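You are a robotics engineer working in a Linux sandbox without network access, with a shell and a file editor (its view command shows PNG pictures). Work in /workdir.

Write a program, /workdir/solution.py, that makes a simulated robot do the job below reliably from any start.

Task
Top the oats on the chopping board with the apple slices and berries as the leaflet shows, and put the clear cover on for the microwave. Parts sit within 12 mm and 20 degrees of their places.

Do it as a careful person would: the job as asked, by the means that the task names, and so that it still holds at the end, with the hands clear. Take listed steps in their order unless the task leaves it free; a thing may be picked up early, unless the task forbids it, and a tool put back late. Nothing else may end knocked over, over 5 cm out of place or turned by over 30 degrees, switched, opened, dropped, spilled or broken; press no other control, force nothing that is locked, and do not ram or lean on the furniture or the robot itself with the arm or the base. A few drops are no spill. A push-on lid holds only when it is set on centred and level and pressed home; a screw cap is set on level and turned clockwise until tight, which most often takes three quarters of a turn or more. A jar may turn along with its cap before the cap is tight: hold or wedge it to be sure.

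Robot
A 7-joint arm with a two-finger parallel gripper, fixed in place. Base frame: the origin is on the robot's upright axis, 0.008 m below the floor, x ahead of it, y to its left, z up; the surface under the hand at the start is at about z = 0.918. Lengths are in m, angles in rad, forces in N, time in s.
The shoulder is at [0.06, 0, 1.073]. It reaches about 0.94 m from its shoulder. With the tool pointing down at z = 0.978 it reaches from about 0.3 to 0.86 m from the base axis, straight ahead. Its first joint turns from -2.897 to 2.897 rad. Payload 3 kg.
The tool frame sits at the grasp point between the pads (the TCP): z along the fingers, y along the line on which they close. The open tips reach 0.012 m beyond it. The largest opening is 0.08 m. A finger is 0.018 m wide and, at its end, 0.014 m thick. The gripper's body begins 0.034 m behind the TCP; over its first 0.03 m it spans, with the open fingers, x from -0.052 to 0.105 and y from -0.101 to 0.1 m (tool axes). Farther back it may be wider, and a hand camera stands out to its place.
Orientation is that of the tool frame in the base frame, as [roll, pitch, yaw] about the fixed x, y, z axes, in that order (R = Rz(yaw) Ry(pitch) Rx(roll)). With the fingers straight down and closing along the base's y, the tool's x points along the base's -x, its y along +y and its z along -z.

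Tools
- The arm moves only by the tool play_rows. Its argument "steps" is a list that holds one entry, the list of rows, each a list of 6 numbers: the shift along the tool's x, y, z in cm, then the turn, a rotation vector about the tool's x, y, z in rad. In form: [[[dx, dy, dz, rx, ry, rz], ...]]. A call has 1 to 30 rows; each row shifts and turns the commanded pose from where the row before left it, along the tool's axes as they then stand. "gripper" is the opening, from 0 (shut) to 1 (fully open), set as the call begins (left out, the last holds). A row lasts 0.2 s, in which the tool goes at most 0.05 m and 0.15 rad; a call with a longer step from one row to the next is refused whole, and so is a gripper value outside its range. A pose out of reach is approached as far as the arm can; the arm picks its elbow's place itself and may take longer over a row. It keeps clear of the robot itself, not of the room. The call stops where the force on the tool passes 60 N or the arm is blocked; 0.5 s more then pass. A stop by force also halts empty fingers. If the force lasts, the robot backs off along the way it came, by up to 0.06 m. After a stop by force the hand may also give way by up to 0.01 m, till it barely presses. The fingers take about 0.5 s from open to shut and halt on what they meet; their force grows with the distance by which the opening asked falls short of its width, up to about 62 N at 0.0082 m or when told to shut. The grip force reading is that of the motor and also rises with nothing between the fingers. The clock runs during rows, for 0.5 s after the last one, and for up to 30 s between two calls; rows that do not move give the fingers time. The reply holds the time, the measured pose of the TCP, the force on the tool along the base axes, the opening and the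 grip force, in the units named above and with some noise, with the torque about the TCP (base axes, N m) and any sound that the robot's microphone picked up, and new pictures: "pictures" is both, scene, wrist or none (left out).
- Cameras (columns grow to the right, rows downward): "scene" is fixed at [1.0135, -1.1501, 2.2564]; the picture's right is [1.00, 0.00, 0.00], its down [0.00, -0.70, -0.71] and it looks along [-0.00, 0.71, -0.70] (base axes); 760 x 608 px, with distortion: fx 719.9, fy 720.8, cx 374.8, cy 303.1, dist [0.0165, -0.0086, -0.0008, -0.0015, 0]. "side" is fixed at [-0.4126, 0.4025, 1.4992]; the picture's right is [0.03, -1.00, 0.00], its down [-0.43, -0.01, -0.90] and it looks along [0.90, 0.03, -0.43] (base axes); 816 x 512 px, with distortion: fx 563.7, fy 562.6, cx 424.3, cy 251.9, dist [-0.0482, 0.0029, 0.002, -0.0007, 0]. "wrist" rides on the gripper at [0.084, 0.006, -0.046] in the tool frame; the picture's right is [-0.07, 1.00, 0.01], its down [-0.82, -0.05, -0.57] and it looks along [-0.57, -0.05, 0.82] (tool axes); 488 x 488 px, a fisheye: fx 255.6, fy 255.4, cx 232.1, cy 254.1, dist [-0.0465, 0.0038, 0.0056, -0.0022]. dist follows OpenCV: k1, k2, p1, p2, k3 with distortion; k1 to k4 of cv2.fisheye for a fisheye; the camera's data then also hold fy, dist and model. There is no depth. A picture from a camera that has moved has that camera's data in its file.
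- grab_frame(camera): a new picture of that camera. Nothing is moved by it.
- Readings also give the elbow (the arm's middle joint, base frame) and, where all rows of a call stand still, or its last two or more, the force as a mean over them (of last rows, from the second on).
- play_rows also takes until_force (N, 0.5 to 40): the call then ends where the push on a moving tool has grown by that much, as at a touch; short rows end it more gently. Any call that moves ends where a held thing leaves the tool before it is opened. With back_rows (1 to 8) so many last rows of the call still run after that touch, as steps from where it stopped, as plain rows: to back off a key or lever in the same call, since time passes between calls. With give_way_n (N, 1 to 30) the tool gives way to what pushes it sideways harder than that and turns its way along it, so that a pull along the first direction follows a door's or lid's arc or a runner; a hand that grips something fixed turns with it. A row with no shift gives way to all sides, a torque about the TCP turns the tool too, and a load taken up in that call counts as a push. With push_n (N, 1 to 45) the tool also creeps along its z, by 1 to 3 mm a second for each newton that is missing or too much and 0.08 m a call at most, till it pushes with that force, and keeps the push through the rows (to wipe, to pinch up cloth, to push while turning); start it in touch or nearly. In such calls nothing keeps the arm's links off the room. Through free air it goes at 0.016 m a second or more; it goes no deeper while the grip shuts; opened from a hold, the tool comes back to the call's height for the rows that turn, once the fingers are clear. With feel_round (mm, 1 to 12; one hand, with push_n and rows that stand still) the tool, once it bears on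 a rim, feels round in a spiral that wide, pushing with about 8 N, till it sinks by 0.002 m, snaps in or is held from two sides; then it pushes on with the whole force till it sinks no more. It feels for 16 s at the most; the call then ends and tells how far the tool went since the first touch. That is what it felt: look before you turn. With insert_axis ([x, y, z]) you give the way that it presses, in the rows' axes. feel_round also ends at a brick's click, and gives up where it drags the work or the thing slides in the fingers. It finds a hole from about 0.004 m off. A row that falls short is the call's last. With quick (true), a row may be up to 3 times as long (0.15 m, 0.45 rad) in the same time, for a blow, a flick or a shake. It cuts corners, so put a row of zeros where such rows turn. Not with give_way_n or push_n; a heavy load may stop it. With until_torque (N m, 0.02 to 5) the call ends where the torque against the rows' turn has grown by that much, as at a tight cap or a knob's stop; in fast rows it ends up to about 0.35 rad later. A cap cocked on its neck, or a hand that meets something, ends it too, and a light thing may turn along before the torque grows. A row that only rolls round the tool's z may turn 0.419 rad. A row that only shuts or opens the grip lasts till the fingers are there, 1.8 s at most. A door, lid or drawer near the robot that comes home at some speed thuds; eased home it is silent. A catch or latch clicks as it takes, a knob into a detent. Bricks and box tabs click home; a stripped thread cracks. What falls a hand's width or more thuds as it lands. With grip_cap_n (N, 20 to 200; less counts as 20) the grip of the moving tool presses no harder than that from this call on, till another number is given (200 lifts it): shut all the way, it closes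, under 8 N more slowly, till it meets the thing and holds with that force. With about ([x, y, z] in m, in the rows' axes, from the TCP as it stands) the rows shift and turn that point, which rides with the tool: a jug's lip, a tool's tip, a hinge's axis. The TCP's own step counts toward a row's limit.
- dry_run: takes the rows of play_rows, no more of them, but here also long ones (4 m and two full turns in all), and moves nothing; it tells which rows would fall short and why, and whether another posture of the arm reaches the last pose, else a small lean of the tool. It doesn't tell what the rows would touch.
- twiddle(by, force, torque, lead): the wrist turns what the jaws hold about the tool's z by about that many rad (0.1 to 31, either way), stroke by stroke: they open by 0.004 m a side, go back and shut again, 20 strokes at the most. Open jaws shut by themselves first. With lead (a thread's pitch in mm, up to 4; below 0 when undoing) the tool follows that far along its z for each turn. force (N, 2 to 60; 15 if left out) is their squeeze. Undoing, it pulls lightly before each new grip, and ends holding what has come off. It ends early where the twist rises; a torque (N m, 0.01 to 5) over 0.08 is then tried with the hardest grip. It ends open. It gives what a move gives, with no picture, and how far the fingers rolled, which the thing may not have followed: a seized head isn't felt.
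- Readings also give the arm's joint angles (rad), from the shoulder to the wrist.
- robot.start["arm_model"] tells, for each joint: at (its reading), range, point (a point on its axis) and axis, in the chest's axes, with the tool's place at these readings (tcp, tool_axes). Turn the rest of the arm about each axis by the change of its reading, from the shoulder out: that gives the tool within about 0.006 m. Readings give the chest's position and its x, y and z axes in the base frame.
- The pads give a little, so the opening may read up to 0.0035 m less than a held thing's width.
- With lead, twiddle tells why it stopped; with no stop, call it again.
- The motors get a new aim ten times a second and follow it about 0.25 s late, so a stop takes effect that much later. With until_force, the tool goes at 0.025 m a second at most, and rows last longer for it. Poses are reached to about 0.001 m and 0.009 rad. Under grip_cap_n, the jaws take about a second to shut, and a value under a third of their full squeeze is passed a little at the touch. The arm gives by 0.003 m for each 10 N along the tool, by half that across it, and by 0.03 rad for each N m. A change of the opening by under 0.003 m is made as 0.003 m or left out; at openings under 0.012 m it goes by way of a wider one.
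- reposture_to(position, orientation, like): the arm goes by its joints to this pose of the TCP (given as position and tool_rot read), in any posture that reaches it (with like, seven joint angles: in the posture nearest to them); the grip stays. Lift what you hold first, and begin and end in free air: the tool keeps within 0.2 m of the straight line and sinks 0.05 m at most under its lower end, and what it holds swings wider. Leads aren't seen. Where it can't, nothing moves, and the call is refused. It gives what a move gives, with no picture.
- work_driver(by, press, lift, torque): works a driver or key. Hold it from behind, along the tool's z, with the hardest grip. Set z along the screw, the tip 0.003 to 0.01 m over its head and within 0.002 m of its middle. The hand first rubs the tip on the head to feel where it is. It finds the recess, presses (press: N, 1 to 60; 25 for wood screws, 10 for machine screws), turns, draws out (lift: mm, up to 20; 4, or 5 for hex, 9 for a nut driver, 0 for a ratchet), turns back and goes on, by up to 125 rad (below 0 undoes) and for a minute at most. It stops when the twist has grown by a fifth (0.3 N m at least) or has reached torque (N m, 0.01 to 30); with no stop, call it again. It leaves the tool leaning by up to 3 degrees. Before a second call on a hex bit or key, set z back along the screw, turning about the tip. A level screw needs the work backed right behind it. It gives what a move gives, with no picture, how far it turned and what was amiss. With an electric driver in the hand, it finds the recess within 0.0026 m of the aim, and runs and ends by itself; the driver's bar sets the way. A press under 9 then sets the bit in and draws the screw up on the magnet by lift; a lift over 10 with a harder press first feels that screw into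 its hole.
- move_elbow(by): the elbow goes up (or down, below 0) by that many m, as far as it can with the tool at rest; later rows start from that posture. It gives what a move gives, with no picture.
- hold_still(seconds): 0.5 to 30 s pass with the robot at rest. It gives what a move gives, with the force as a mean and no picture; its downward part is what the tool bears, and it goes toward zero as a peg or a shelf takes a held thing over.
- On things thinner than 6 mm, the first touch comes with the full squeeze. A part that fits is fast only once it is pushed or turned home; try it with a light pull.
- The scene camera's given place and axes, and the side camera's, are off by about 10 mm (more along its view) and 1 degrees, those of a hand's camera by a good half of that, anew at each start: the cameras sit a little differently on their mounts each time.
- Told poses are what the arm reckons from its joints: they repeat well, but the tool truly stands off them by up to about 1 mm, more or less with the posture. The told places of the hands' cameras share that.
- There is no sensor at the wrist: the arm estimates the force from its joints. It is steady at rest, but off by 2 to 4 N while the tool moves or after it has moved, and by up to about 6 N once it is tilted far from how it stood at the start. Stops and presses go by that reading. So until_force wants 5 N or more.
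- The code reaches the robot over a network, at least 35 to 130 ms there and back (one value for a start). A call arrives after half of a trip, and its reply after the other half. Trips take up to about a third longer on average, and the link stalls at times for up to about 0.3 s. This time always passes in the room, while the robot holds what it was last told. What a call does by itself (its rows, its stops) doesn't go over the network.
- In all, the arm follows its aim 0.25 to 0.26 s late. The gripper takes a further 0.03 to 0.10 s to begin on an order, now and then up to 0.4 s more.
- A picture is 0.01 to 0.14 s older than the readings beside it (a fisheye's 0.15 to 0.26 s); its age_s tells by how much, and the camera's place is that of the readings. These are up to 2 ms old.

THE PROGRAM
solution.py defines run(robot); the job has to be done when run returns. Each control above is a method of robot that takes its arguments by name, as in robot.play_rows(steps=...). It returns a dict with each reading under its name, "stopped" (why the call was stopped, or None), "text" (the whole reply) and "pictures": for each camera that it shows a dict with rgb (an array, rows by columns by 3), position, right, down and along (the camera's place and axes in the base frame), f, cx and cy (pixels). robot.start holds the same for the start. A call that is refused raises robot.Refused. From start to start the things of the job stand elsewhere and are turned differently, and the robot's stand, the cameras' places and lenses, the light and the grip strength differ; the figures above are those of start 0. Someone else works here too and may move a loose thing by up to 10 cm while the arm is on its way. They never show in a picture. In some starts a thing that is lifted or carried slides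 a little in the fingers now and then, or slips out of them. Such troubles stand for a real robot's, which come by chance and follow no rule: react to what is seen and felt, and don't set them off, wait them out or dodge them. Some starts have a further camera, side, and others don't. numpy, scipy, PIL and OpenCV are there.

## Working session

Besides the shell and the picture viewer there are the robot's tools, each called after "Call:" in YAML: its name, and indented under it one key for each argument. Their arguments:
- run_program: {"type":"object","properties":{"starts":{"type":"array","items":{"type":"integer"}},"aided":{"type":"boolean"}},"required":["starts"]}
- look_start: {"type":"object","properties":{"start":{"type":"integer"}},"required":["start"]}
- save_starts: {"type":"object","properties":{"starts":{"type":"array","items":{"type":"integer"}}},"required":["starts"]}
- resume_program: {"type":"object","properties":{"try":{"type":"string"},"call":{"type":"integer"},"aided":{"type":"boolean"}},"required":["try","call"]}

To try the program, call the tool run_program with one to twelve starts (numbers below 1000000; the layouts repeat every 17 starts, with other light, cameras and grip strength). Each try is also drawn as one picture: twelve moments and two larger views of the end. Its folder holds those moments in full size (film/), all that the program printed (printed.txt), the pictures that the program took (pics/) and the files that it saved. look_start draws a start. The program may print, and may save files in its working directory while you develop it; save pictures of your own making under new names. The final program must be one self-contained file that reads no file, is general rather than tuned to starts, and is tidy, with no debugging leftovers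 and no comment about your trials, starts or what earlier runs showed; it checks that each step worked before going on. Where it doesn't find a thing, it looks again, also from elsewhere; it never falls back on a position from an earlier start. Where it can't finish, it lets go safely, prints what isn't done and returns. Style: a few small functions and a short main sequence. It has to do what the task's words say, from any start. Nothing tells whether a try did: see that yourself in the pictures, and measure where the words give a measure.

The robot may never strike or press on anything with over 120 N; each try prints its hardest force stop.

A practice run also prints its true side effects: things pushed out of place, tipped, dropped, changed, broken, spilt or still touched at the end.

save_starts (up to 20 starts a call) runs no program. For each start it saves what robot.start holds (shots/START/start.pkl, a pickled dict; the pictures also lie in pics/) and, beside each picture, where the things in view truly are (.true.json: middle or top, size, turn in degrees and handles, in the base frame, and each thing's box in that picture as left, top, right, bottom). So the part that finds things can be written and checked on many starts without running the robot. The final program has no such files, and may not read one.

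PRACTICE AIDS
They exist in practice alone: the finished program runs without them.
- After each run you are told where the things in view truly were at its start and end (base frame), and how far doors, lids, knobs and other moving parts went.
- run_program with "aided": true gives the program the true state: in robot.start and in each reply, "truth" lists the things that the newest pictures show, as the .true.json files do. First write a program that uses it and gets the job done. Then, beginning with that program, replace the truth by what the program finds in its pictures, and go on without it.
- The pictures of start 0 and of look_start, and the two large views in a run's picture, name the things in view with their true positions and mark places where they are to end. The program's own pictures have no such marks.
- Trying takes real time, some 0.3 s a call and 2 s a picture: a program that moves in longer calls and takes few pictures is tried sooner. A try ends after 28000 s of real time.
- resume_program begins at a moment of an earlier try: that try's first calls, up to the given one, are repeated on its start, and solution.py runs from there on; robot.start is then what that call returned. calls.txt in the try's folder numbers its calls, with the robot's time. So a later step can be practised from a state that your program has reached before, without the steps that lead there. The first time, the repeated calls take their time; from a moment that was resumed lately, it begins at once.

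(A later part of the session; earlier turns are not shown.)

Call:
run_program:
  starts: [14,16,11,7,5,6]
  aided: true

```text
start 14: the program ran to its end; ended at 1245 s after 803 calls; force stops 0; side effects: none; picture: runs/015_start14/film.png
truly, at the start (base frame, m): oat bowl middle [0.474, 0.44, 0.947], turned -32.0 degrees; apple slice middle [0.281, 0.422, 0.909], turned 121.0 degrees; blackberry middle [0.564, 0.56, 0.911], turned -101.0 degrees; apple slice middle [0.63, 0.479, 0.908], turned -38.0 degrees; blackberry middle [0.663, 0.341, 0.911], turned -77.0 degrees; apple slice middle [0.485, 0.26, 0.908], turned 33.0 degrees; blackberry middle [0.468, 0.614, 0.911], turned 60.0 degrees; raspberry middle [0.434, 0.637, 0.911], turned -11.0 degrees; microwave cover middle [0.321, 0.58, 0.946], turned 180.0 degrees; chopping board middle [0.436, 0.474, 0.907], turned -40.0 degrees
truly, at the end (base frame, m): oat bowl middle [0.429, 0.448, 0.947], turned -30.0 degrees; apple slice middle [0.443, 0.409, 0.974], turned -70.0 degrees; blackberry middle [0.564, 0.56, 0.911], turned -101.0 degrees; apple slice middle [0.456, 0.48, 0.974], turned 51.0 degrees; blackberry middle [0.414, 0.489, 0.978], turned -87.0 degrees; apple slice middle [0.39, 0.455, 0.974], turned 171.0 degrees; blackberry middle [0.4, 0.413, 0.978], turned 65.0 degrees; raspberry middle [0.429, 0.447, 0.977], turned 91.0 degrees; microwave cover middle [0.241, 0.539, 0.944], turned 180.0 degrees; pot holder middle [0.033, 0.777, 0.903], its own corners [[-0.11, 0.772, 0.904], [0.02, 0.637, 0.903], [0.17, 0.78, 0.903], [0.04, 0.916, 0.904]], 100% lying open; apple middle [0.155, 0.628, 0.933], turned -55.0 degrees; kitchen scale middle [0.196, 1.004, 0.909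], turned 115.0 degrees; leaflet middle [0.49, 0.768, 1.037], turned -39.0 degrees
truly, parts that move: kitchen scale tare button slides from 0 (shut) to 2 (open) mm: -0 at the start, -0 to -0 on the way, -0 at the end
Looking again: the apple slice was not gripped. / Looking again: the blackberry was not gripped. / Looking again: the blackberry was not gripped. / Looking again: the blackberry was not gripped. / Looking again: the blackberry is not where it was seen. / Looking again: the blackberry is not where it was seen. / Looking again: the blackberry is not where it was seen. / Looking again: the blackberry is not where it was seen. / Looking again: the blackberry is not where it was seen. / Looking again: the blackberry is not where it was seen. / Not in place: blackberry, cover.

start 16: the program ran to its end; ended at 963 s after 567 calls; force stops 0; side effects: none; picture: runs/015_start16/film.png
truly, at the start (base frame, m): oat bowl middle [0.476, 0.229, 0.946], turned -153.0 degrees; apple slice middle [0.417, 0.363, 0.928], turned 38.0 degrees; blackberry middle [0.596, 0.458, 0.932], turned -81.0 degrees; apple slice middle [0.597, 0.52, 0.914], turned 94.0 degrees; blackberry middle [0.526, 0.44, 0.932], turned 28.0 degrees; apple slice middle [0.751, 0.334, 0.915], turned -130.0 degrees; blackberry middle [0.532, 0.592, 0.917], turned 122.0 degrees; raspberry middle [0.62, 0.401, 0.931], turned -82.0 degrees; microwave cover middle [0.358, 0.496, 0.953], turned -83.0 degrees
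truly, at the end (base frame, m): oat bowl middle [0.574, 0.34, 0.954], turned -147.0 degrees; apple slice middle [0.461, 0.368, 0.921], turned 58.0 degrees; blackberry middle [0.599, 0.564, 0.932], turned -49.0 degrees; apple slice middle [0.599, 0.582, 0.914], turned 137.0 degrees; blackberry middle [0.555, 0.487, 0.932], turned 45.0 degrees; apple slice middle [0.576, 0.243, 0.914], turned 50.0 degrees; blackberry middle [0.547, 0.615, 0.917], turned 118.0 degrees; raspberry middle [0.722, 0.569, 0.916], turned -4.0 degrees; microwave cover middle [0.379, 0.496, 0.953], turned -66.0 degrees; apple middle [0.203, 0.657, 0.939], turned -164.0 degrees; pot holder middle [0.126, 0.818, 0.909], its own corners [[-0.016, 0.835, 0.91], [0.092, 0.682, 0.909], [0.262, 0.801, 0.909], [0.153, 0.954, 0.91]], 100% lying open
truly, parts that move: kitchen scale tare button slides from 0 (shut) to 2 (open) mm: -0 at the start, -0 to -0 on the way, -0 at the end
Looking again: the bowl was not gripped. / Looking again: the bowl is not where it was seen. / Looking again: the bowl is not where it was seen. / Looking again: the hand cannot get at the apple slice. / Looking again: the apple slice is not where it was seen. / Looking again: the apple slice is not where it was seen. / Looking again: the apple slice is not where it was seen. / Looking again: the apple slice is not where it was seen. / Not in place: apple slice, apple slice, apple slice, raspberry, blackberry, blackberry, blackberry, cover.

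start 11: the program ran to its end; ended at 1200 s after 678 calls; force stops 0; side effects: none; picture: runs/015_start11/film.png
truly, at the start (base frame, m): oat bowl middle [0.556, 0.438, 0.966], turned -34.0 degrees; apple slice middle [0.631, 0.541, 0.94], turned -6.0 degrees; blackberry middle [0.708, 0.399, 0.943], turned 70.0 degrees; apple slice middle [0.756, 0.441, 0.94], turned 136.0 degrees; blackberry middle [0.481, 0.317, 0.928], turned -5.0 degrees; apple slice middle [0.43, 0.419, 0.94], turned -29.0 degrees; blackberry middle [0.588, 0.283, 0.943], turned 29.0 degrees; raspberry middle [0.704, 0.271, 0.943], turned 86.0 degrees; microwave cover middle [0.444, 0.581, 0.965], turned -85.0 degrees; apple middle [0.278, 0.637, 0.95], turned -155.0 degrees
truly, at the end (base frame, m): oat bowl middle [0.513, 0.425, 0.966], turned -36.0 degrees; apple slice middle [0.655, 0.496, 0.94], turned -45.0 degrees; blackberry middle [0.708, 0.399, 0.943], turned 70.0 degrees; apple slice middle [0.545, 0.451, 0.993], turned 40.0 degrees; blackberry middle [0.481, 0.317, 0.928], turned -5.0 degrees; apple slice middle [0.474, 0.439, 0.993], turned 161.0 degrees; blackberry middle [0.588, 0.283, 0.943], turned 29.0 degrees; raspberry middle [0.704, 0.271, 0.943], turned 86.0 degrees; microwave cover middle [0.444, 0.581, 0.965], turned -85.0 degrees; apple middle [0.278, 0.637, 0.95], turned -155.0 degrees; pot holder middle [0.19, 0.789, 0.921], its own corners [[0.047, 0.797, 0.921], [0.165, 0.651, 0.92], [0.326, 0.781, 0.921], [0.208, 0.927, 0.921]], 100% lying open
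truly, parts that move: kitchen scale tare button slides from 0 (shut) to 2 (open) mm: -0 at the start, -0 to -0 on the way, -0 at the end
e is not where it was seen. / Looking again: the apple slice is not where it was seen. / Looking again: the apple slice is not where it was seen. / Looking again: the apple slice is not where it was seen. / Looking again: the apple slice is not where it was seen. / Looking again: the apple slice is not where it was seen. / Looking again: the apple slice is not where it was seen. / Looking again: the apple slice is not where it was seen. / Looking again: the apple slice is not where it was seen. / Looking again: the apple slice is not where it was seen. / Looking again: the apple slice is not where it was seen. / Not in place: apple slice, raspberry, blackberry, blackberry, blackberry, cover.

start 7: the program ran to its end; ended at 721 s after 482 calls; force stops 0; side effects: bk black1 broken; bk black2 broken; picture: runs/015_start7/film.png
truly, at the start (base frame, m): oat bowl middle [0.548, 0.356, 0.954], turned -33.0 degrees; apple slice middle [0.688, 0.332, 0.928], turned -17.0 degrees; blackberry middle [0.697, 0.148, 0.917], turned -123.0 degrees; apple slice middle [0.819, 0.303, 0.915], turned -41.0 degrees; blackberry middle [0.799, 0.248, 0.917], turned -121.0 degrees; apple slice middle [0.658, 0.411, 0.928], turned 126.0 degrees; blackberry middle [0.611, 0.232, 0.931], turned 142.0 degrees; raspberry middle [0.622, 0.269, 0.93], turned 117.0 degrees; microwave cover middle [0.431, 0.503, 0.953], turned -20.0 degrees
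truly, at the end (base frame, m): oat bowl middle [0.546, 0.357, 0.954], turned -32.0 degrees; apple slice middle [0.572, 0.389, 0.981], turned 49.0 degrees; blackberry middle [0.531, 0.398, 0.984], turned -104.0 degrees; apple slice middle [0.503, 0.366, 0.981], turned -11.0 degrees; blackberry middle [0.587, 0.35, 0.984], turned -132.0 degrees; apple slice middle [0.559, 0.318, 0.981], turned -70.0 degrees; blackberry middle [0.517, 0.324, 0.984], turned 72.0 degrees; raspberry middle [0.546, 0.353, 0.983], turned -82.0 degrees; microwave cover middle [0.549, 0.356, 1.011], turned -50.0 degrees; chopping board middle [0.546, 0.382, 0.913], turned -46.0 degrees; apple middle [0.277, 0.552, 0.939], turned -161.0 degrees; leaflet middle [0.616, 0.683, 1.031], turned -41.0 degrees; spoon middle [0.815, 0.444, 0.914], turned -97.0 degrees
truly, parts that move: kitchen scale tare button slides from 0 (shut) to 2 (open) mm: -0 at the start, -0 to -0 on the way, -0 at the end
Looking again: no blackberry was found. / The oats are topped and covered.

start 5: the program ran to its end; ended at 697 s after 444 calls; force stops 0; side effects: none; picture: runs/015_start5/film.png
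truly, at the start (base frame, m): oat bowl middle [0.645, 0.342, 0.966], turned -42.0 degrees; apple slice middle [0.453, 0.387, 0.94], turned 20.0 degrees; blackberry middle [0.814, 0.346, 0.929], turned -131.0 degrees; apple slice middle [0.689, 0.092, 0.926], turned 16.0 degrees; blackberry middle [0.68, 0.447, 0.944], turned -173.0 degrees; apple slice middle [0.667, 0.201, 0.94], turned 173.0 degrees; blackberry middle [0.759, 0.18, 0.944], turned 161.0 degrees; raspberry middle [0.672, 0.143, 0.943], turned 124.0 degrees; microwave cover middle [0.511, 0.495, 0.965], turned 135.0 degrees; apple middle [0.372, 0.565, 0.951], turned -116.0 degrees
truly, at the end (base frame, m): oat bowl middle [0.592, 0.308, 0.966], turned -44.0 degrees; apple slice middle [0.555, 0.32, 0.993], turned 162.0 degrees; blackberry middle [0.632, 0.294, 0.997], turned 165.0 degrees; apple slice middle [0.622, 0.335, 0.993], turned 42.0 degrees; blackberry middle [0.558, 0.279, 0.997], turned -146.0 degrees; apple slice middle [0.6, 0.267, 0.993], turned -79.0 degrees; blackberry middle [0.583, 0.35, 0.997], turned -156.0 degrees; raspberry middle [0.588, 0.309, 0.996], turned -158.0 degrees; microwave cover middle [0.592, 0.308, 1.024], turned 105.0 degrees; chopping board middle [0.619, 0.37, 0.925], turned -50.0 degrees; apple middle [0.372, 0.565, 0.951], turned -116.0 degrees; leaflet middle [0.726, 0.606, 1.045], turned -49.0 degrees
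truly, parts that move: kitchen scale tare button slides from 0 (shut) to 2 (open) mm: -0 at the start, -0 to -0 on the way, -0 at the end
Looking again: the blackberry was not gripped. / Looking again: the blackberry is not where it was seen. / The oats are topped and covered.

start 6: the program ran to its end; ended at 738 s after 493 calls; force stops 0; side effects: none; picture: runs/015_start6/film.png
truly, at the start (base frame, m): oat bowl middle [0.489, 0.421, 0.956], turned -37.0 degrees; apple slice middle [0.61, 0.264, 0.931], turned 77.0 degrees; blackberry middle [0.541, 0.189, 0.92], turned -41.0 degrees; apple slice middle [0.686, 0.426, 0.918], turned -65.0 degrees; blackberry middle [0.378, 0.363, 0.921], turned 115.0 degrees; apple slice middle [0.533, 0.528, 0.931], turned -67.0 degrees; blackberry middle [0.335, 0.399, 0.921], turned -137.0 degrees; raspberry middle [0.75, 0.325, 0.92], turned 30.0 degrees; microwave cover middle [0.361, 0.541, 0.956], turned -35.0 degrees; chopping board middle [0.474, 0.445, 0.916], turned -43.0 degrees; apple middle [0.207, 0.616, 0.942], turned -124.0 degrees; leaflet middle [0.516, 0.738, 1.035], turned -43.0 degrees
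truly, at the end (base frame, m): oat bowl middle [0.551, 0.344, 0.956], turned -32.0 degrees; apple slice middle [0.563, 0.303, 0.984], turned -73.0 degrees; blackberry middle [0.539, 0.385, 0.986], turned -9.0 degrees; apple slice middle [0.512, 0.352, 0.984], turned 167.0 degrees; blackberry middle [0.592, 0.334, 0.987], turned 56.0 degrees; apple slice middle [0.58, 0.373, 0.984], turned 47.0 degrees; blackberry middle [0.52, 0.31, 0.987], turned -135.0 degrees; raspberry middle [0.555, 0.346, 0.986], turned -67.0 degrees; microwave cover middle [0.552, 0.343, 1.014], turned -65.0 degrees; chopping board middle [0.474, 0.445, 0.916], turned -43.0 degrees; leaflet middle [0.516, 0.738, 1.035], turned -43.0 degrees; spoon middle [0.742, 0.541, 0.918], turned -86.0 degrees; apple middle [0.207, 0.616, 0.942], turned -124.0 degrees; quarter-cup measure middle [0.836, 0.302, 0.921], turned 11.0 degrees
Looking again: the bowl is not where it was seen. / The oats are topped and covered.
```

```bash
cd /workdir && ls && wc -l src/*
```

```text
common.py
data
dev.py
ed.py
ev.py
exp
geo.py
lib.py
mk.sh
pics
runs
shots
solution.py
src
src_v1
start0
t1.py
t2.py
t3.py
t4.py
t5.py
t6.py
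t7.py
t8.py
t9.py
v
   64 src/a_head.py
  109 src/b_view.py
   46 src/c_board.py
  151 src/d_things.py
  101 src/e_room.py
  142 src/f_arm.py
  180 src/g_kitchen.py
  247 src/h_handle.py
  103 src/i_job.py
 1143 total
```

```bash
cd /workdir && cat src/a_head* src/b_view* src/c_board*
```

```text
"""Top the oats with apple slices and berries as the leaflet shows, then cover the bowl.

Everything is found with the wrist camera. Lengths are in m, angles in rad, forces in N.
"""
import copy
import itertools
import warnings
from dataclasses import dataclass, field, replace

import cv2
import numpy as np
from scipy import ndimage
from scipy.optimize import least_squares
from scipy.spatial.transform import Rotation

warnings.simplefilter("ignore", RuntimeWarning)  # what no picture shows is NaN
RNG = np.random.default_rng(0)
UP = np.array([0.0, 0.0, 1.0])
SHOULDER = np.array([0.06, 0.0, 1.073])
NOMINAL_COUNTER = 0.918


# ---------------------------------------------------------------- geometry

def direction(angle):
    return np.stack([np.cos(angle), np.sin(angle), np.zeros_like(angle)], -1)


def bearing(vector):
    return np.arctan2(vector[1], vector[0])


def wrap(angle, low=-np.pi):
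    return (angle - low) % (2 * np.pi) + low


def span(vectors):
    """Horizontal length."""
    return np.hypot(vectors[..., 0], vectors[..., 1])


def turn(rotvec):
    return Rotation.from_rotvec(rotvec).as_matrix()


def circle(radius, z=0.0, count=32):
    return radius * direction(np.linspace(0, 2 * np.pi, count, endpoint=False)) + z * UP


def level_grid(centre, yaw, half_x, half_y, cell):
    x, y = np.meshgrid(np.arange(-half_x, half_x, cell), np.arange(-half_y, half_y, cell))
    return centre + x[..., None] * direction(yaw) + y[..., None] * direction(yaw + np.pi / 2)


def maximise(score, start, spread, rounds=14, samples=160):
    """Cross-entropy search; score rates a batch of parameter vectors."""
    best, spread = np.array(start, float), np.array(spread, float)
    for _ in range(rounds):
        trials = best + spread * RNG.standard_normal((samples, len(best)))
        elite = trials[np.argsort(-np.nan_to_num(score(trials), nan=-9))[:samples // 10]]
        best, spread = elite.mean(0), 0.35 * spread + 0.65 * elite.std(0)
    return best, np.nan_to_num(score(best[None])[0], nan=-9)


# ---------------------------------------------------------------- pictures

class View:
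    """A picture of the fisheye wrist camera, as log colours; the hand's part of it is NaN."""

    mount_error = np.zeros(6)  # shift and turn in the camera's axes, see calibrate()

    def __init__(self, picture, tcp, tool):
        self.told_axes = Rotation.from_matrix(
            np.column_stack([picture["right"], picture["down"], picture["along"]])).as_matrix()
        self.told_place = np.array(picture["position"])
        self.focal = np.array([picture["f"], picture["fy"]])
        self.middle = np.array([picture["cx"], picture["cy"]])
        self.distortion = np.array(picture["dist"], float)
        self.rgb = picture["rgb"]
        pixels = np.indices(self.rgb.shape[:2])[::-1].reshape(2, -1).T
        rays = self.rays(pixels) @ self.told_axes.T @ tool
        lens = (self.told_place - tcp) @ tool
        on_hand = -rays[:, 0] * (0.016 - lens[2]) > rays[:, 2] * (lens[0] - 0.012)
        unseen = on_hand | (span(pixels - self.middle) > 0.484 * len(self.rgb))
        self.image = np.log(self.rgb.astype(np.float32) + 8)
        self.image[unseen.reshape(self.rgb.shape[:2])] = np.nan

    @property
    def axes(self):
        return self.told_axes @ turn(self.mount_error[3:])

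    @property
    def place(self):
        return self.told_place + self.told_axes @ self.mount_error[:3]

    def rays(self, pixels):
        """Unit rays through these pixels, in the camera's axes."""
        flat = (np.reshape(pixels, (-1, 1, 2)) - self.middle) / self.focal
        flat = cv2.fisheye.undistortPoints(np.ascontiguousarray(flat), np.eye(3), self.distortion)
        rays = np.c_[flat[:, 0], np.ones(len(flat))]
        return rays / np.linalg.norm(rays, axis=1, keepdims=True)

    def pixels(self, points):
        local = (points - self.place) @ self.axes
        radius = span(local) + 1e-9
        angle = np.minimum(np.arctan2(radius, local[..., 2]), 1.3)
        scale = angle * np.polyval([*self.distortion[::-1], 1], angle ** 2) / radius
        return (local[..., :2] * scale[..., None] * self.focal + self.middle).astype(np.float32)

    def colours(self, points):
        """The log colours seen at a two-dimensional array of points of the room."""
        return cv2.remap(self.image, self.pixels(points), None, cv2.INTER_LINEAR, borderValue=(np.nan,) * 3)

    def without(self, points):
        """This view, less the part that a body with these corners hides."""
        view = copy.copy(self)
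        hull = cv2.convexHull(self.pixels(points).astype(np.int32))
        view.image = cv2.fillConvexPoly(self.image.copy(), hull, (np.nan,) * 3)
        return view


def matched_rays(views):
    """Rows of (view, other view, ray, other ray) for the features that two views share."""
    sift = cv2.SIFT_create(1500, contrastThreshold=0.02)
    features = {}
    for index, view in enumerate(views):
        keys, codes = sift.detectAndCompute(cv2.cvtColor(view.rgb, cv2.COLOR_RGB2GRAY), None)
        if len(keys) > 1:
            features[index] = view.rays([key.pt for key in keys]), codes
    return np.array([[i, j, *features[i][0][best.queryIdx], *features[j][0][best.trainIdx]]
                     for i, j in itertools.combinations(features, 2)
                     for best, second in cv2.BFMatcher().knnMatch(features[i][1], features[j][1], 2)
                     if best.distance < 0.7 * second.distance])


def triangulate(views, matches, mount_error):
    """Where matched rays meet, the angle by which they miss, and whether they cross well."""
    told = np.array([view.told_axes for view in views])
    axes = told @ turn(mount_error[3:])
    places = np.array([view.told_place for view in views]) + told @ mount_error[:3]
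    i, j = matches[:, :2].astype(int).T
    first = np.einsum("nab,nb->na", axes[i], matches[:, 2:5])
    second = np.einsum("nab,nb->na", axes[j], matches[:, 5:8])
    normal, base = np.cross(first, second), places[j] - places[i]
    sine = np.linalg.norm(normal, axis=1) + 1e-9
    far_i = (np.cross(base, second) * normal).sum(1) / sine ** 2
    far_j = (np.cross(base, first) * normal).sum(1) / sine ** 2
    points = (places[i] + first * far_i[:, None] + places[j] + second * far_j[:, None]) / 2
    miss = (base * normal).sum(1) / sine / np.hypot(far_i, far_j)
    near = np.minimum(far_i, far_j)
    return points, miss, (near > 0.06) & (near < 0.8) & (sine > 0.1)


def calibrate(views):
    """Find how the camera truly sits on the hand; returns the feature points of the room."""
    matches, error = matched_rays(views), np.zeros(6)
    stiffness = np.repeat([0.3, 0.15], 3)
    for tolerance in (0.04, 0.008, 0.004):
        _, miss, sound = triangulate(views, matches, error)
        kept = matches[sound & (abs(miss) < tolerance)]
        error = least_squares(lambda e: np.r_[triangulate(views, kept, e)[1], e * stiffness],
                              error, loss="soft_l1", f_scale=tolerance / 4).x
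    View.mount_error = error
    return triangulate(views, kept, error)[0]


def blur(image, sigma):
    """Gaussian blur that passes over NaN."""
    known = np.isfinite(image)
    total = cv2.GaussianBlur(np.where(known, image, 0).astype(np.float32), (0, 0), sigma)
    return total / cv2.GaussianBlur(known.astype(np.float32), (0, 0), sigma)


# ---------------------------------------------------------------- board

BOARD_HALF = np.array([0.25, 0.12])
BOARD_THICKNESS = 0.014


def woodiness(colours):
    """High for bright tan; not for red."""
    return np.minimum(colours @ [1.5, 0.5, -1.5], colours @ [-3, 5, -1.5] + 2)


def board_edges(boards, margin):
    """Points round boards given as rows of (x, y, z, yaw, half length, half width)."""
    along = np.linspace(-0.95, 0.95, 30)
    ones = np.ones_like(along)
    yaw = boards[:, 3:4]
    x = np.r_[along, along, ones, -ones] * (boards[:, 4:5] + margin)
    y = np.r_[ones, -ones, along, along] * (boards[:, 5:6] + margin)
    return boards[:, None, :3] + x[..., None] * direction(yaw) + y[..., None] * direction(yaw + np.pi / 2)


def fit_board(views, board, margins):
    def score(boards):
        inner, outer = board_edges(boards, -margin), board_edges(boards, margin)
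        steps = np.array([woodiness(view.colours(inner)) - woodiness(view.colours(outer)) for view in views])
        contrast = np.nan_to_num(np.nanmean(np.tanh(steps / 0.5), 0)).mean(1)
        return contrast - 5 * np.maximum(abs(boards[:, 4:] / BOARD_HALF - 1) - 0.12, 0).sum(1)

    for margin in margins:
        board, quality = maximise(score, board, margin * np.array([1, 1, 0, 4, 1, 1]))
    return board, quality


def spot_board(views):
    """The best wood-coloured rectangle on the counter, and how clearly it stands out."""
    cell, guesses = 0.008, []
    size = 2 * (BOARD_HALF / cell).astype(int) + 1
    for yaw in np.arange(0, np.pi, 0.1):
        grid = level_grid((NOMINAL_COUNTER + BOARD_THICKNESS) * UP, yaw, 1.2, 1.2, cell)
        wood = np.nanmean([woodiness(view.colours(grid)) for view in views], 0)
        wood = np.nan_to_num(np.clip(wood - np.nanmedian(wood), 0, 0.8))
        contrast = cv2.blur(wood, size) - cv2.blur(wood, size + 12)
        guesses.append((contrast.max(), [*grid.reshape(-1, 3)[contrast.argmax()], yaw, *BOARD_HALF]))
    return fit_board(views, max(guesses)[1], (0.03, 0.015))
```

```bash
cd /workdir && cat src/d_things* src/e_room*
```

```text
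# ---------------------------------------------------------------- things

BOWL_RADIUS, BOWL_HEIGHT = 0.0745, 0.067
BOWL_PROFILE = [-0.067, -0.05, -0.025, 0.0], [0.04, 0.058, 0.07, 0.075]  # heights and radii
OATS_RADIUS, OATS_DEPTH = 0.068, 0.014
COVER_RADIUS, COVER_HEIGHT = 0.081, 0.066
COVER_PROFILE = [-0.054, -0.05, -0.038, -0.029, -0.021], [0.082, 0.075, 0.073, 0.06, 0.03]


@dataclass(eq=False)
class Kind:
    """How a thing looks: outlines, each with the colour weights by which its inside stands out."""
    name: str
    outlines: list
    height: float  # of the thing's own origin over what it stands on
    radius: float
    ball: bool = False


def polygon(corners, z, count=40):
    corners = np.array([*corners, corners[0]]) / 1000
    way = np.r_[0, np.cumsum(span(np.diff(corners, axis=0)))]
    stops = (np.arange(count) + 0.5) * way[-1] / count
    return np.c_[np.interp(stops, way, corners[:, 0]), np.interp(stops, way, corners[:, 1]), [z] * count]


ANY_COLOUR = 8 * np.eye(3) - 2.1
FLESH = np.array([-2.0, 6.0, -1.0])
SKIN_ARC = [(22.8 * np.cos(a), 13.5 * np.sin(a) - 4.5) for a in np.linspace(0, np.pi, 15)]
SLICE = Kind("apple slice", [(polygon(SKIN_ARC + [(-20.5, -9), (-6, -9), (0, -7), (6, -9), (20.5, -9)], 0.008), FLESH)], 0.008, 0.023)
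ON_SKIN = Kind("apple slice", [(polygon([(21, 8), (-21, 8), (-21, -8), (21, -8)], 0.009), FLESH)], 0.009, 0.023)
SLICES = SLICE, ON_SKIN
RASPBERRY = Kind("raspberry", [(circle(0.0102), np.array([1.6, -2.3, 0.7]))], 0.0105, 0.0105, True)
BLACKBERRY = Kind("blackberry", [(circle(0.0107), np.array([-8.5, -5.5, 13.0]))], 0.011, 0.011, True)
COVER = Kind("cover", [(circle(0.014), np.array([-2.0, 3.3, -1.0])),
                       (circle(0.0038), np.array([0.0, -2.0, 0.0]))], COVER_HEIGHT, COVER_RADIUS)
BOWL = Kind("bowl", [(circle(OATS_RADIUS, -OATS_DEPTH, 48), np.array([4.0, -4.0, 3.5])),
                     (circle(BOWL_RADIUS, 0, 48), None)], BOWL_HEIGHT, BOWL_RADIUS)


@dataclass(eq=False)
class Thing:
    kind: Kind
    place: np.ndarray  # a fruit's middle, the middle of the bowl's rim, the top of the cover's knob
    yaw: float = 0.0
    lean: np.ndarray = field(default_factory=lambda: np.zeros(2))
    quality: float = 0.0

    @property
    def axes(self):
        return turn([*self.lean, 0]) @ turn(self.yaw * UP)

    @property
    def hull(self):
        """Points round the thing's body."""
        kind = self.kind
        if kind is BOWL:
            points = np.concatenate([circle(radius, z) for z, radius in zip(*BOWL_PROFILE)])
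        else:
            points = np.r_[circle(kind.radius, -kind.height, 24), circle(kind.radius / 2, -kind.height, 12)]
        return self.place + points @ self.axes.T

    def room(self, points):
        """The points' distance from the thing, in units of the distance one would like to keep."""
        x, y, z = np.moveaxis((points - self.place) @ self.axes, -1, 0)
        radius = np.hypot(x, y)
        if self.kind.ball:
            return (np.hypot(radius, np.maximum(z, 0)) - self.kind.radius) / 0.005
        if self.kind is BOWL:
            outside = np.maximum(radius - np.interp(z + 0.02, *BOWL_PROFILE), z) / 0.012
            return np.maximum(outside, np.minimum((OATS_RADIUS - radius) / 0.006, (z + OATS_DEPTH) / 0.002))
        if self.kind is COVER:
            return np.minimum(np.maximum(radius - np.interp(z - 0.006, *COVER_PROFILE), z + 0.02), np.maximum(radius - 0.02, z)) / 0.012
        beside = np.maximum(abs(x) - 0.023, abs(y) - 0.009)
        if self.kind is SLICE:
            beside = np.maximum(beside, 0.016 * (np.hypot(x / 0.0228, (y + 0.0045) / 0.0135) - 1))
        return np.maximum(beside, z - self.kind.height) / 0.003


def facing(sight):
    """Axes whose z lie along these unit vectors."""
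    x = np.cross([0.0, 1.0, 0.0], sight)
    x /= np.linalg.norm(x, axis=1, keepdims=True)
    return np.stack([x, np.cross(sight, x), sight], -1)


def outline_contrast(views, kind, poses, margin, stride=1):
    """How well the pictures show this kind's outlines at rows of (x, y, z, lean x, lean y, yaw)."""
    own_axes = turn(poses[:, 3:] * [1, 1, 0]) @ turn(poses[:, 3:] * UP)
    total = 0
    for outline, colour in kind.outlines:
        outward = np.cross(np.roll(outline, -1, 0) - np.roll(outline, 1, 0), UP)
        outward *= margin / span(outward)[:, None]
        pairs = np.r_[(outline - outward)[::stride], (outline + outward)[::stride]]
        steps, weights = np.zeros((2, len(poses), len(pairs) // 2))
        for view in views:
            sight = view.place - poses[:, :3]
            sight /= np.linalg.norm(sight, axis=1, keepdims=True)
            steep = sight[:, 2] > 0.48
            if steep.any():
                axes = facing(sight[steep]) if kind.ball else own_axes[steep]
                seen = view.colours(poses[steep, None, :3] + pairs @ axes.swapaxes(1, 2))
                step = np.subtract(*np.split(seen, 2, axis=1))
                step = np.linalg.norm(step @ ANY_COLOUR, axis=-1) if colour is None else step @ colour
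                weight = np.isfinite(step) * (sight[steep, 2:] - 0.45) ** 2
                steps[steep] += weight * np.tanh(np.nan_to_num(step))
                weights[steep] += weight
        steps /= weights
        share_seen = np.minimum((weights > 0).mean(1) / 0.7, 1)
        total += share_seen * np.nan_to_num(np.nanmean(steps, 1) - 0.5 * np.nanstd(steps, 1))
    return total / len(kind.outlines)


def fit(views, thing, margins=(0.004, 0.002, 0.001), free=True):
    """Fit a thing to the pictures; unless free, its height and lean stay as they are."""
    kind = thing.kind
    size = span(kind.outlines[0][0]).max()
    leans = 0 if kind.ball else free / size
    spread = np.array([1, 1, free, leans, leans, (kind in SLICES) / size * 2])
    pose = np.r_[thing.place, thing.lean, thing.yaw]
    for margin in margins:
        pose, _ = maximise(lambda poses: outline_contrast(views, kind, poses, margin), pose, spread * margin, 8, 100)
    return Thing(kind, pose[:3], pose[5], pose[3:5], outline_contrast(views, kind, pose[None], 0.0025)[0])


def search(views, kind, spots, cell, count):
    """The likeliest things of a kind that stand on these spots, best first."""
    is_slice = kind in SLICES
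    poses = np.concatenate([np.c_[spots + kind.height * UP, np.tile([0, 0, yaw], (len(spots), 1))]
                            for yaw in np.arange(6 if is_slice else 1) * np.pi / 6])
    scores = np.concatenate([outline_contrast(views, kind, part, 0.8 * cell, 3)
                             for part in np.array_split(poses, len(poses) // 4000 + 1)])
    found = []
    for _ in range(count):
        pose = poses[scores.argmax()]
        scores[span(poses - pose) < max(kind.radius, 0.016)] = -9
        guesses = [(SLICE, 0), (SLICE, np.pi), (ON_SKIN, 0)] if kind is SLICE else [(kind, 0)]
        fits = [fit(views, Thing(face, pose[:3], pose[5] + flip), (cell / 2,), free=False) for face, flip in guesses]
        found.append(max(fits, key=quality))
    return sorted(found, key=quality, reverse=True)


def quality(thing):
    return thing.quality


def apart(thing, others):
    """Whether the thing's middle is outside all of the others."""
    return all(span(thing.place - other.place) > 0.014 and other.room(thing.place) > 1 for other in others)


# ---------------------------------------------------------------- counter

def commonest(values, width):
    values = np.sort(values)
    counts = np.searchsorted(values, values + width) - np.searchsorted(values, values - width)
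    return np.median(values[abs(values - values[counts.argmax()]) < width])


def find_leaflet(points):
    """Among points over the counter: the way its reader faces, the middle of its foot, its slope."""
    most = 0
    for ahead, slope in itertools.product(np.arange(-np.pi, np.pi, 0.02), np.arange(0.3, 0.8, 0.03)):
        feet = points @ (direction(ahead) - slope * UP)
        foot, left = commonest(feet, 0.004), direction(ahead + np.pi / 2)
        on_sheet = points[abs(feet - foot) < 0.004]
        if len(on_sheet) > most:
            most, middle = len(on_sheet), np.percentile(on_sheet @ left, [1, 99]).mean()
            found = ahead, foot * direction(ahead) + middle * left, slope
    return found


def agreement(views, grid):
    """How well the pictures agree that the surface lies at these points."""
    grey = [view.colours(grid).mean(-1) for view in views]
    detail = [g - blur(g, 1.6) for g in grey]
    detail = np.array([d / np.sqrt(blur(d * d, 2) + 1e-4) for d in detail])
    count = np.isfinite(detail).sum(0)
    pairs = np.nansum(detail, 0) ** 2 - np.nansum(detail ** 2, 0)
    return blur(pairs / (count * (count - 1) + 4), 2)


class Counter:
    """What stands still: the counter's top, the board, the leaflet and other kitchen things."""

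    HALF, CELL = np.array([0.56, 0.36]), 0.002

    def __init__(self, views, board):
        points = calibrate(views)
        self.z = commonest(points[:, 2], 0.002)
        board, _ = fit_board(views, np.r_[board[:2], self.z + BOARD_THICKNESS, board[3:]], (0.015, 0.005, 0.002))
        self.board, self.board_yaw, self.board_half = board[:3], board[3], board[4:]
        points = points - self.z * UP
        raised = points[(abs(points[:, 2] - 0.16) < 0.13) & (span(points - self.board) < 0.6)]
        self.ahead, self.leaflet_foot, self.leaflet_slope = find_leaflet(raised)
        self.cells = self.grid(*self.HALF, self.CELL) - BOARD_THICKNESS * UP
        self.clutter = self.heights = self.bare = np.zeros(self.cells.shape[:2])

    def grid(self, half_x, half_y, cell):
        return level_grid(self.board, self.board_yaw, half_x, half_y, cell)

    def from_board(self, points):
        return ((points - self.board) @ turn(self.board_yaw * UP))[..., :2]

    def inset(self, points):
        """How far inside the board's edge these points are."""
        return (self.board_half - abs(self.from_board(points))).min(-1)

    def support(self, points):
        return self.z + BOARD_THICKNESS * (self.inset(points) > -0.005)

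    def leaflet_height(self, points):
        local = (points - self.leaflet_foot) @ turn(self.ahead * UP)
        within = (abs(local[..., 1]) < 0.25) & (local[..., 0] < 0.25)
        return within * np.clip(local[..., 0] / self.leaflet_slope, 0, 0.29)

    def read(self, chart, points):
        index = np.rint((self.from_board(points) + self.HALF) / self.CELL).astype(int)
        return chart[index[..., 1].clip(0, chart.shape[0] - 1), index[..., 0].clip(0, chart.shape[1] - 1)]

    def sweep(self, views):
        """Map where the counter is bare, and the heights of what stands off the board."""
        rises = np.arange(0, 0.09, 0.004)
        scores = np.array([agreement(views, self.cells + rise * UP) for rise in rises])
        self.bare = blur(scores[0], 1.5)
        solid = (scores.max(0) > 0.25) & (self.bare < 0.25) & (self.inset(self.cells) < -0.03)
        self.heights = ndimage.grey_closing(ndimage.grey_opening(rises[scores.argmax(0)] * solid, 3), 7)

    def chart(self, known):
        """Keep as clutter the heights that belong to none of the known things."""
        strange = np.all([span(self.cells - thing.place) > thing.kind.radius + 0.012 for thing in known], 0)
        self.clutter = ndimage.grey_dilation(self.heights * strange, 5)

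    def spots(self, margin, cell):
        """Where something may stand, on the board and round it."""
        spots = self.grid(*self.board_half + margin, cell).reshape(-1, 3)
        spots[:, 2] = self.support(spots)
        return spots[(self.leaflet_height(spots) < 0.02) & (self.read(self.bare, spots) < 0.4)]

    def leeway(self, points):
        """The level distance from the leaflet and the clutter."""
        free = np.maximum(self.clutter, self.leaflet_height(self.cells)) < 0.01
        return self.read(ndimage.distance_transform_edt(free), points) * self.CELL

    def rooms(self, points):
        """As Thing.room, for the counter's top, the board, and what stands round it."""
        height = points[..., 2] - self.z
        around = np.maximum(self.read(self.clutter, points), self.leaflet_height(points))
        return [height / 0.002, np.maximum(-self.inset(points) / 0.004, (height - BOARD_THICKNESS) / 0.002),
                np.where(around > 0.02, (height - around) / 0.025, 1)]
```

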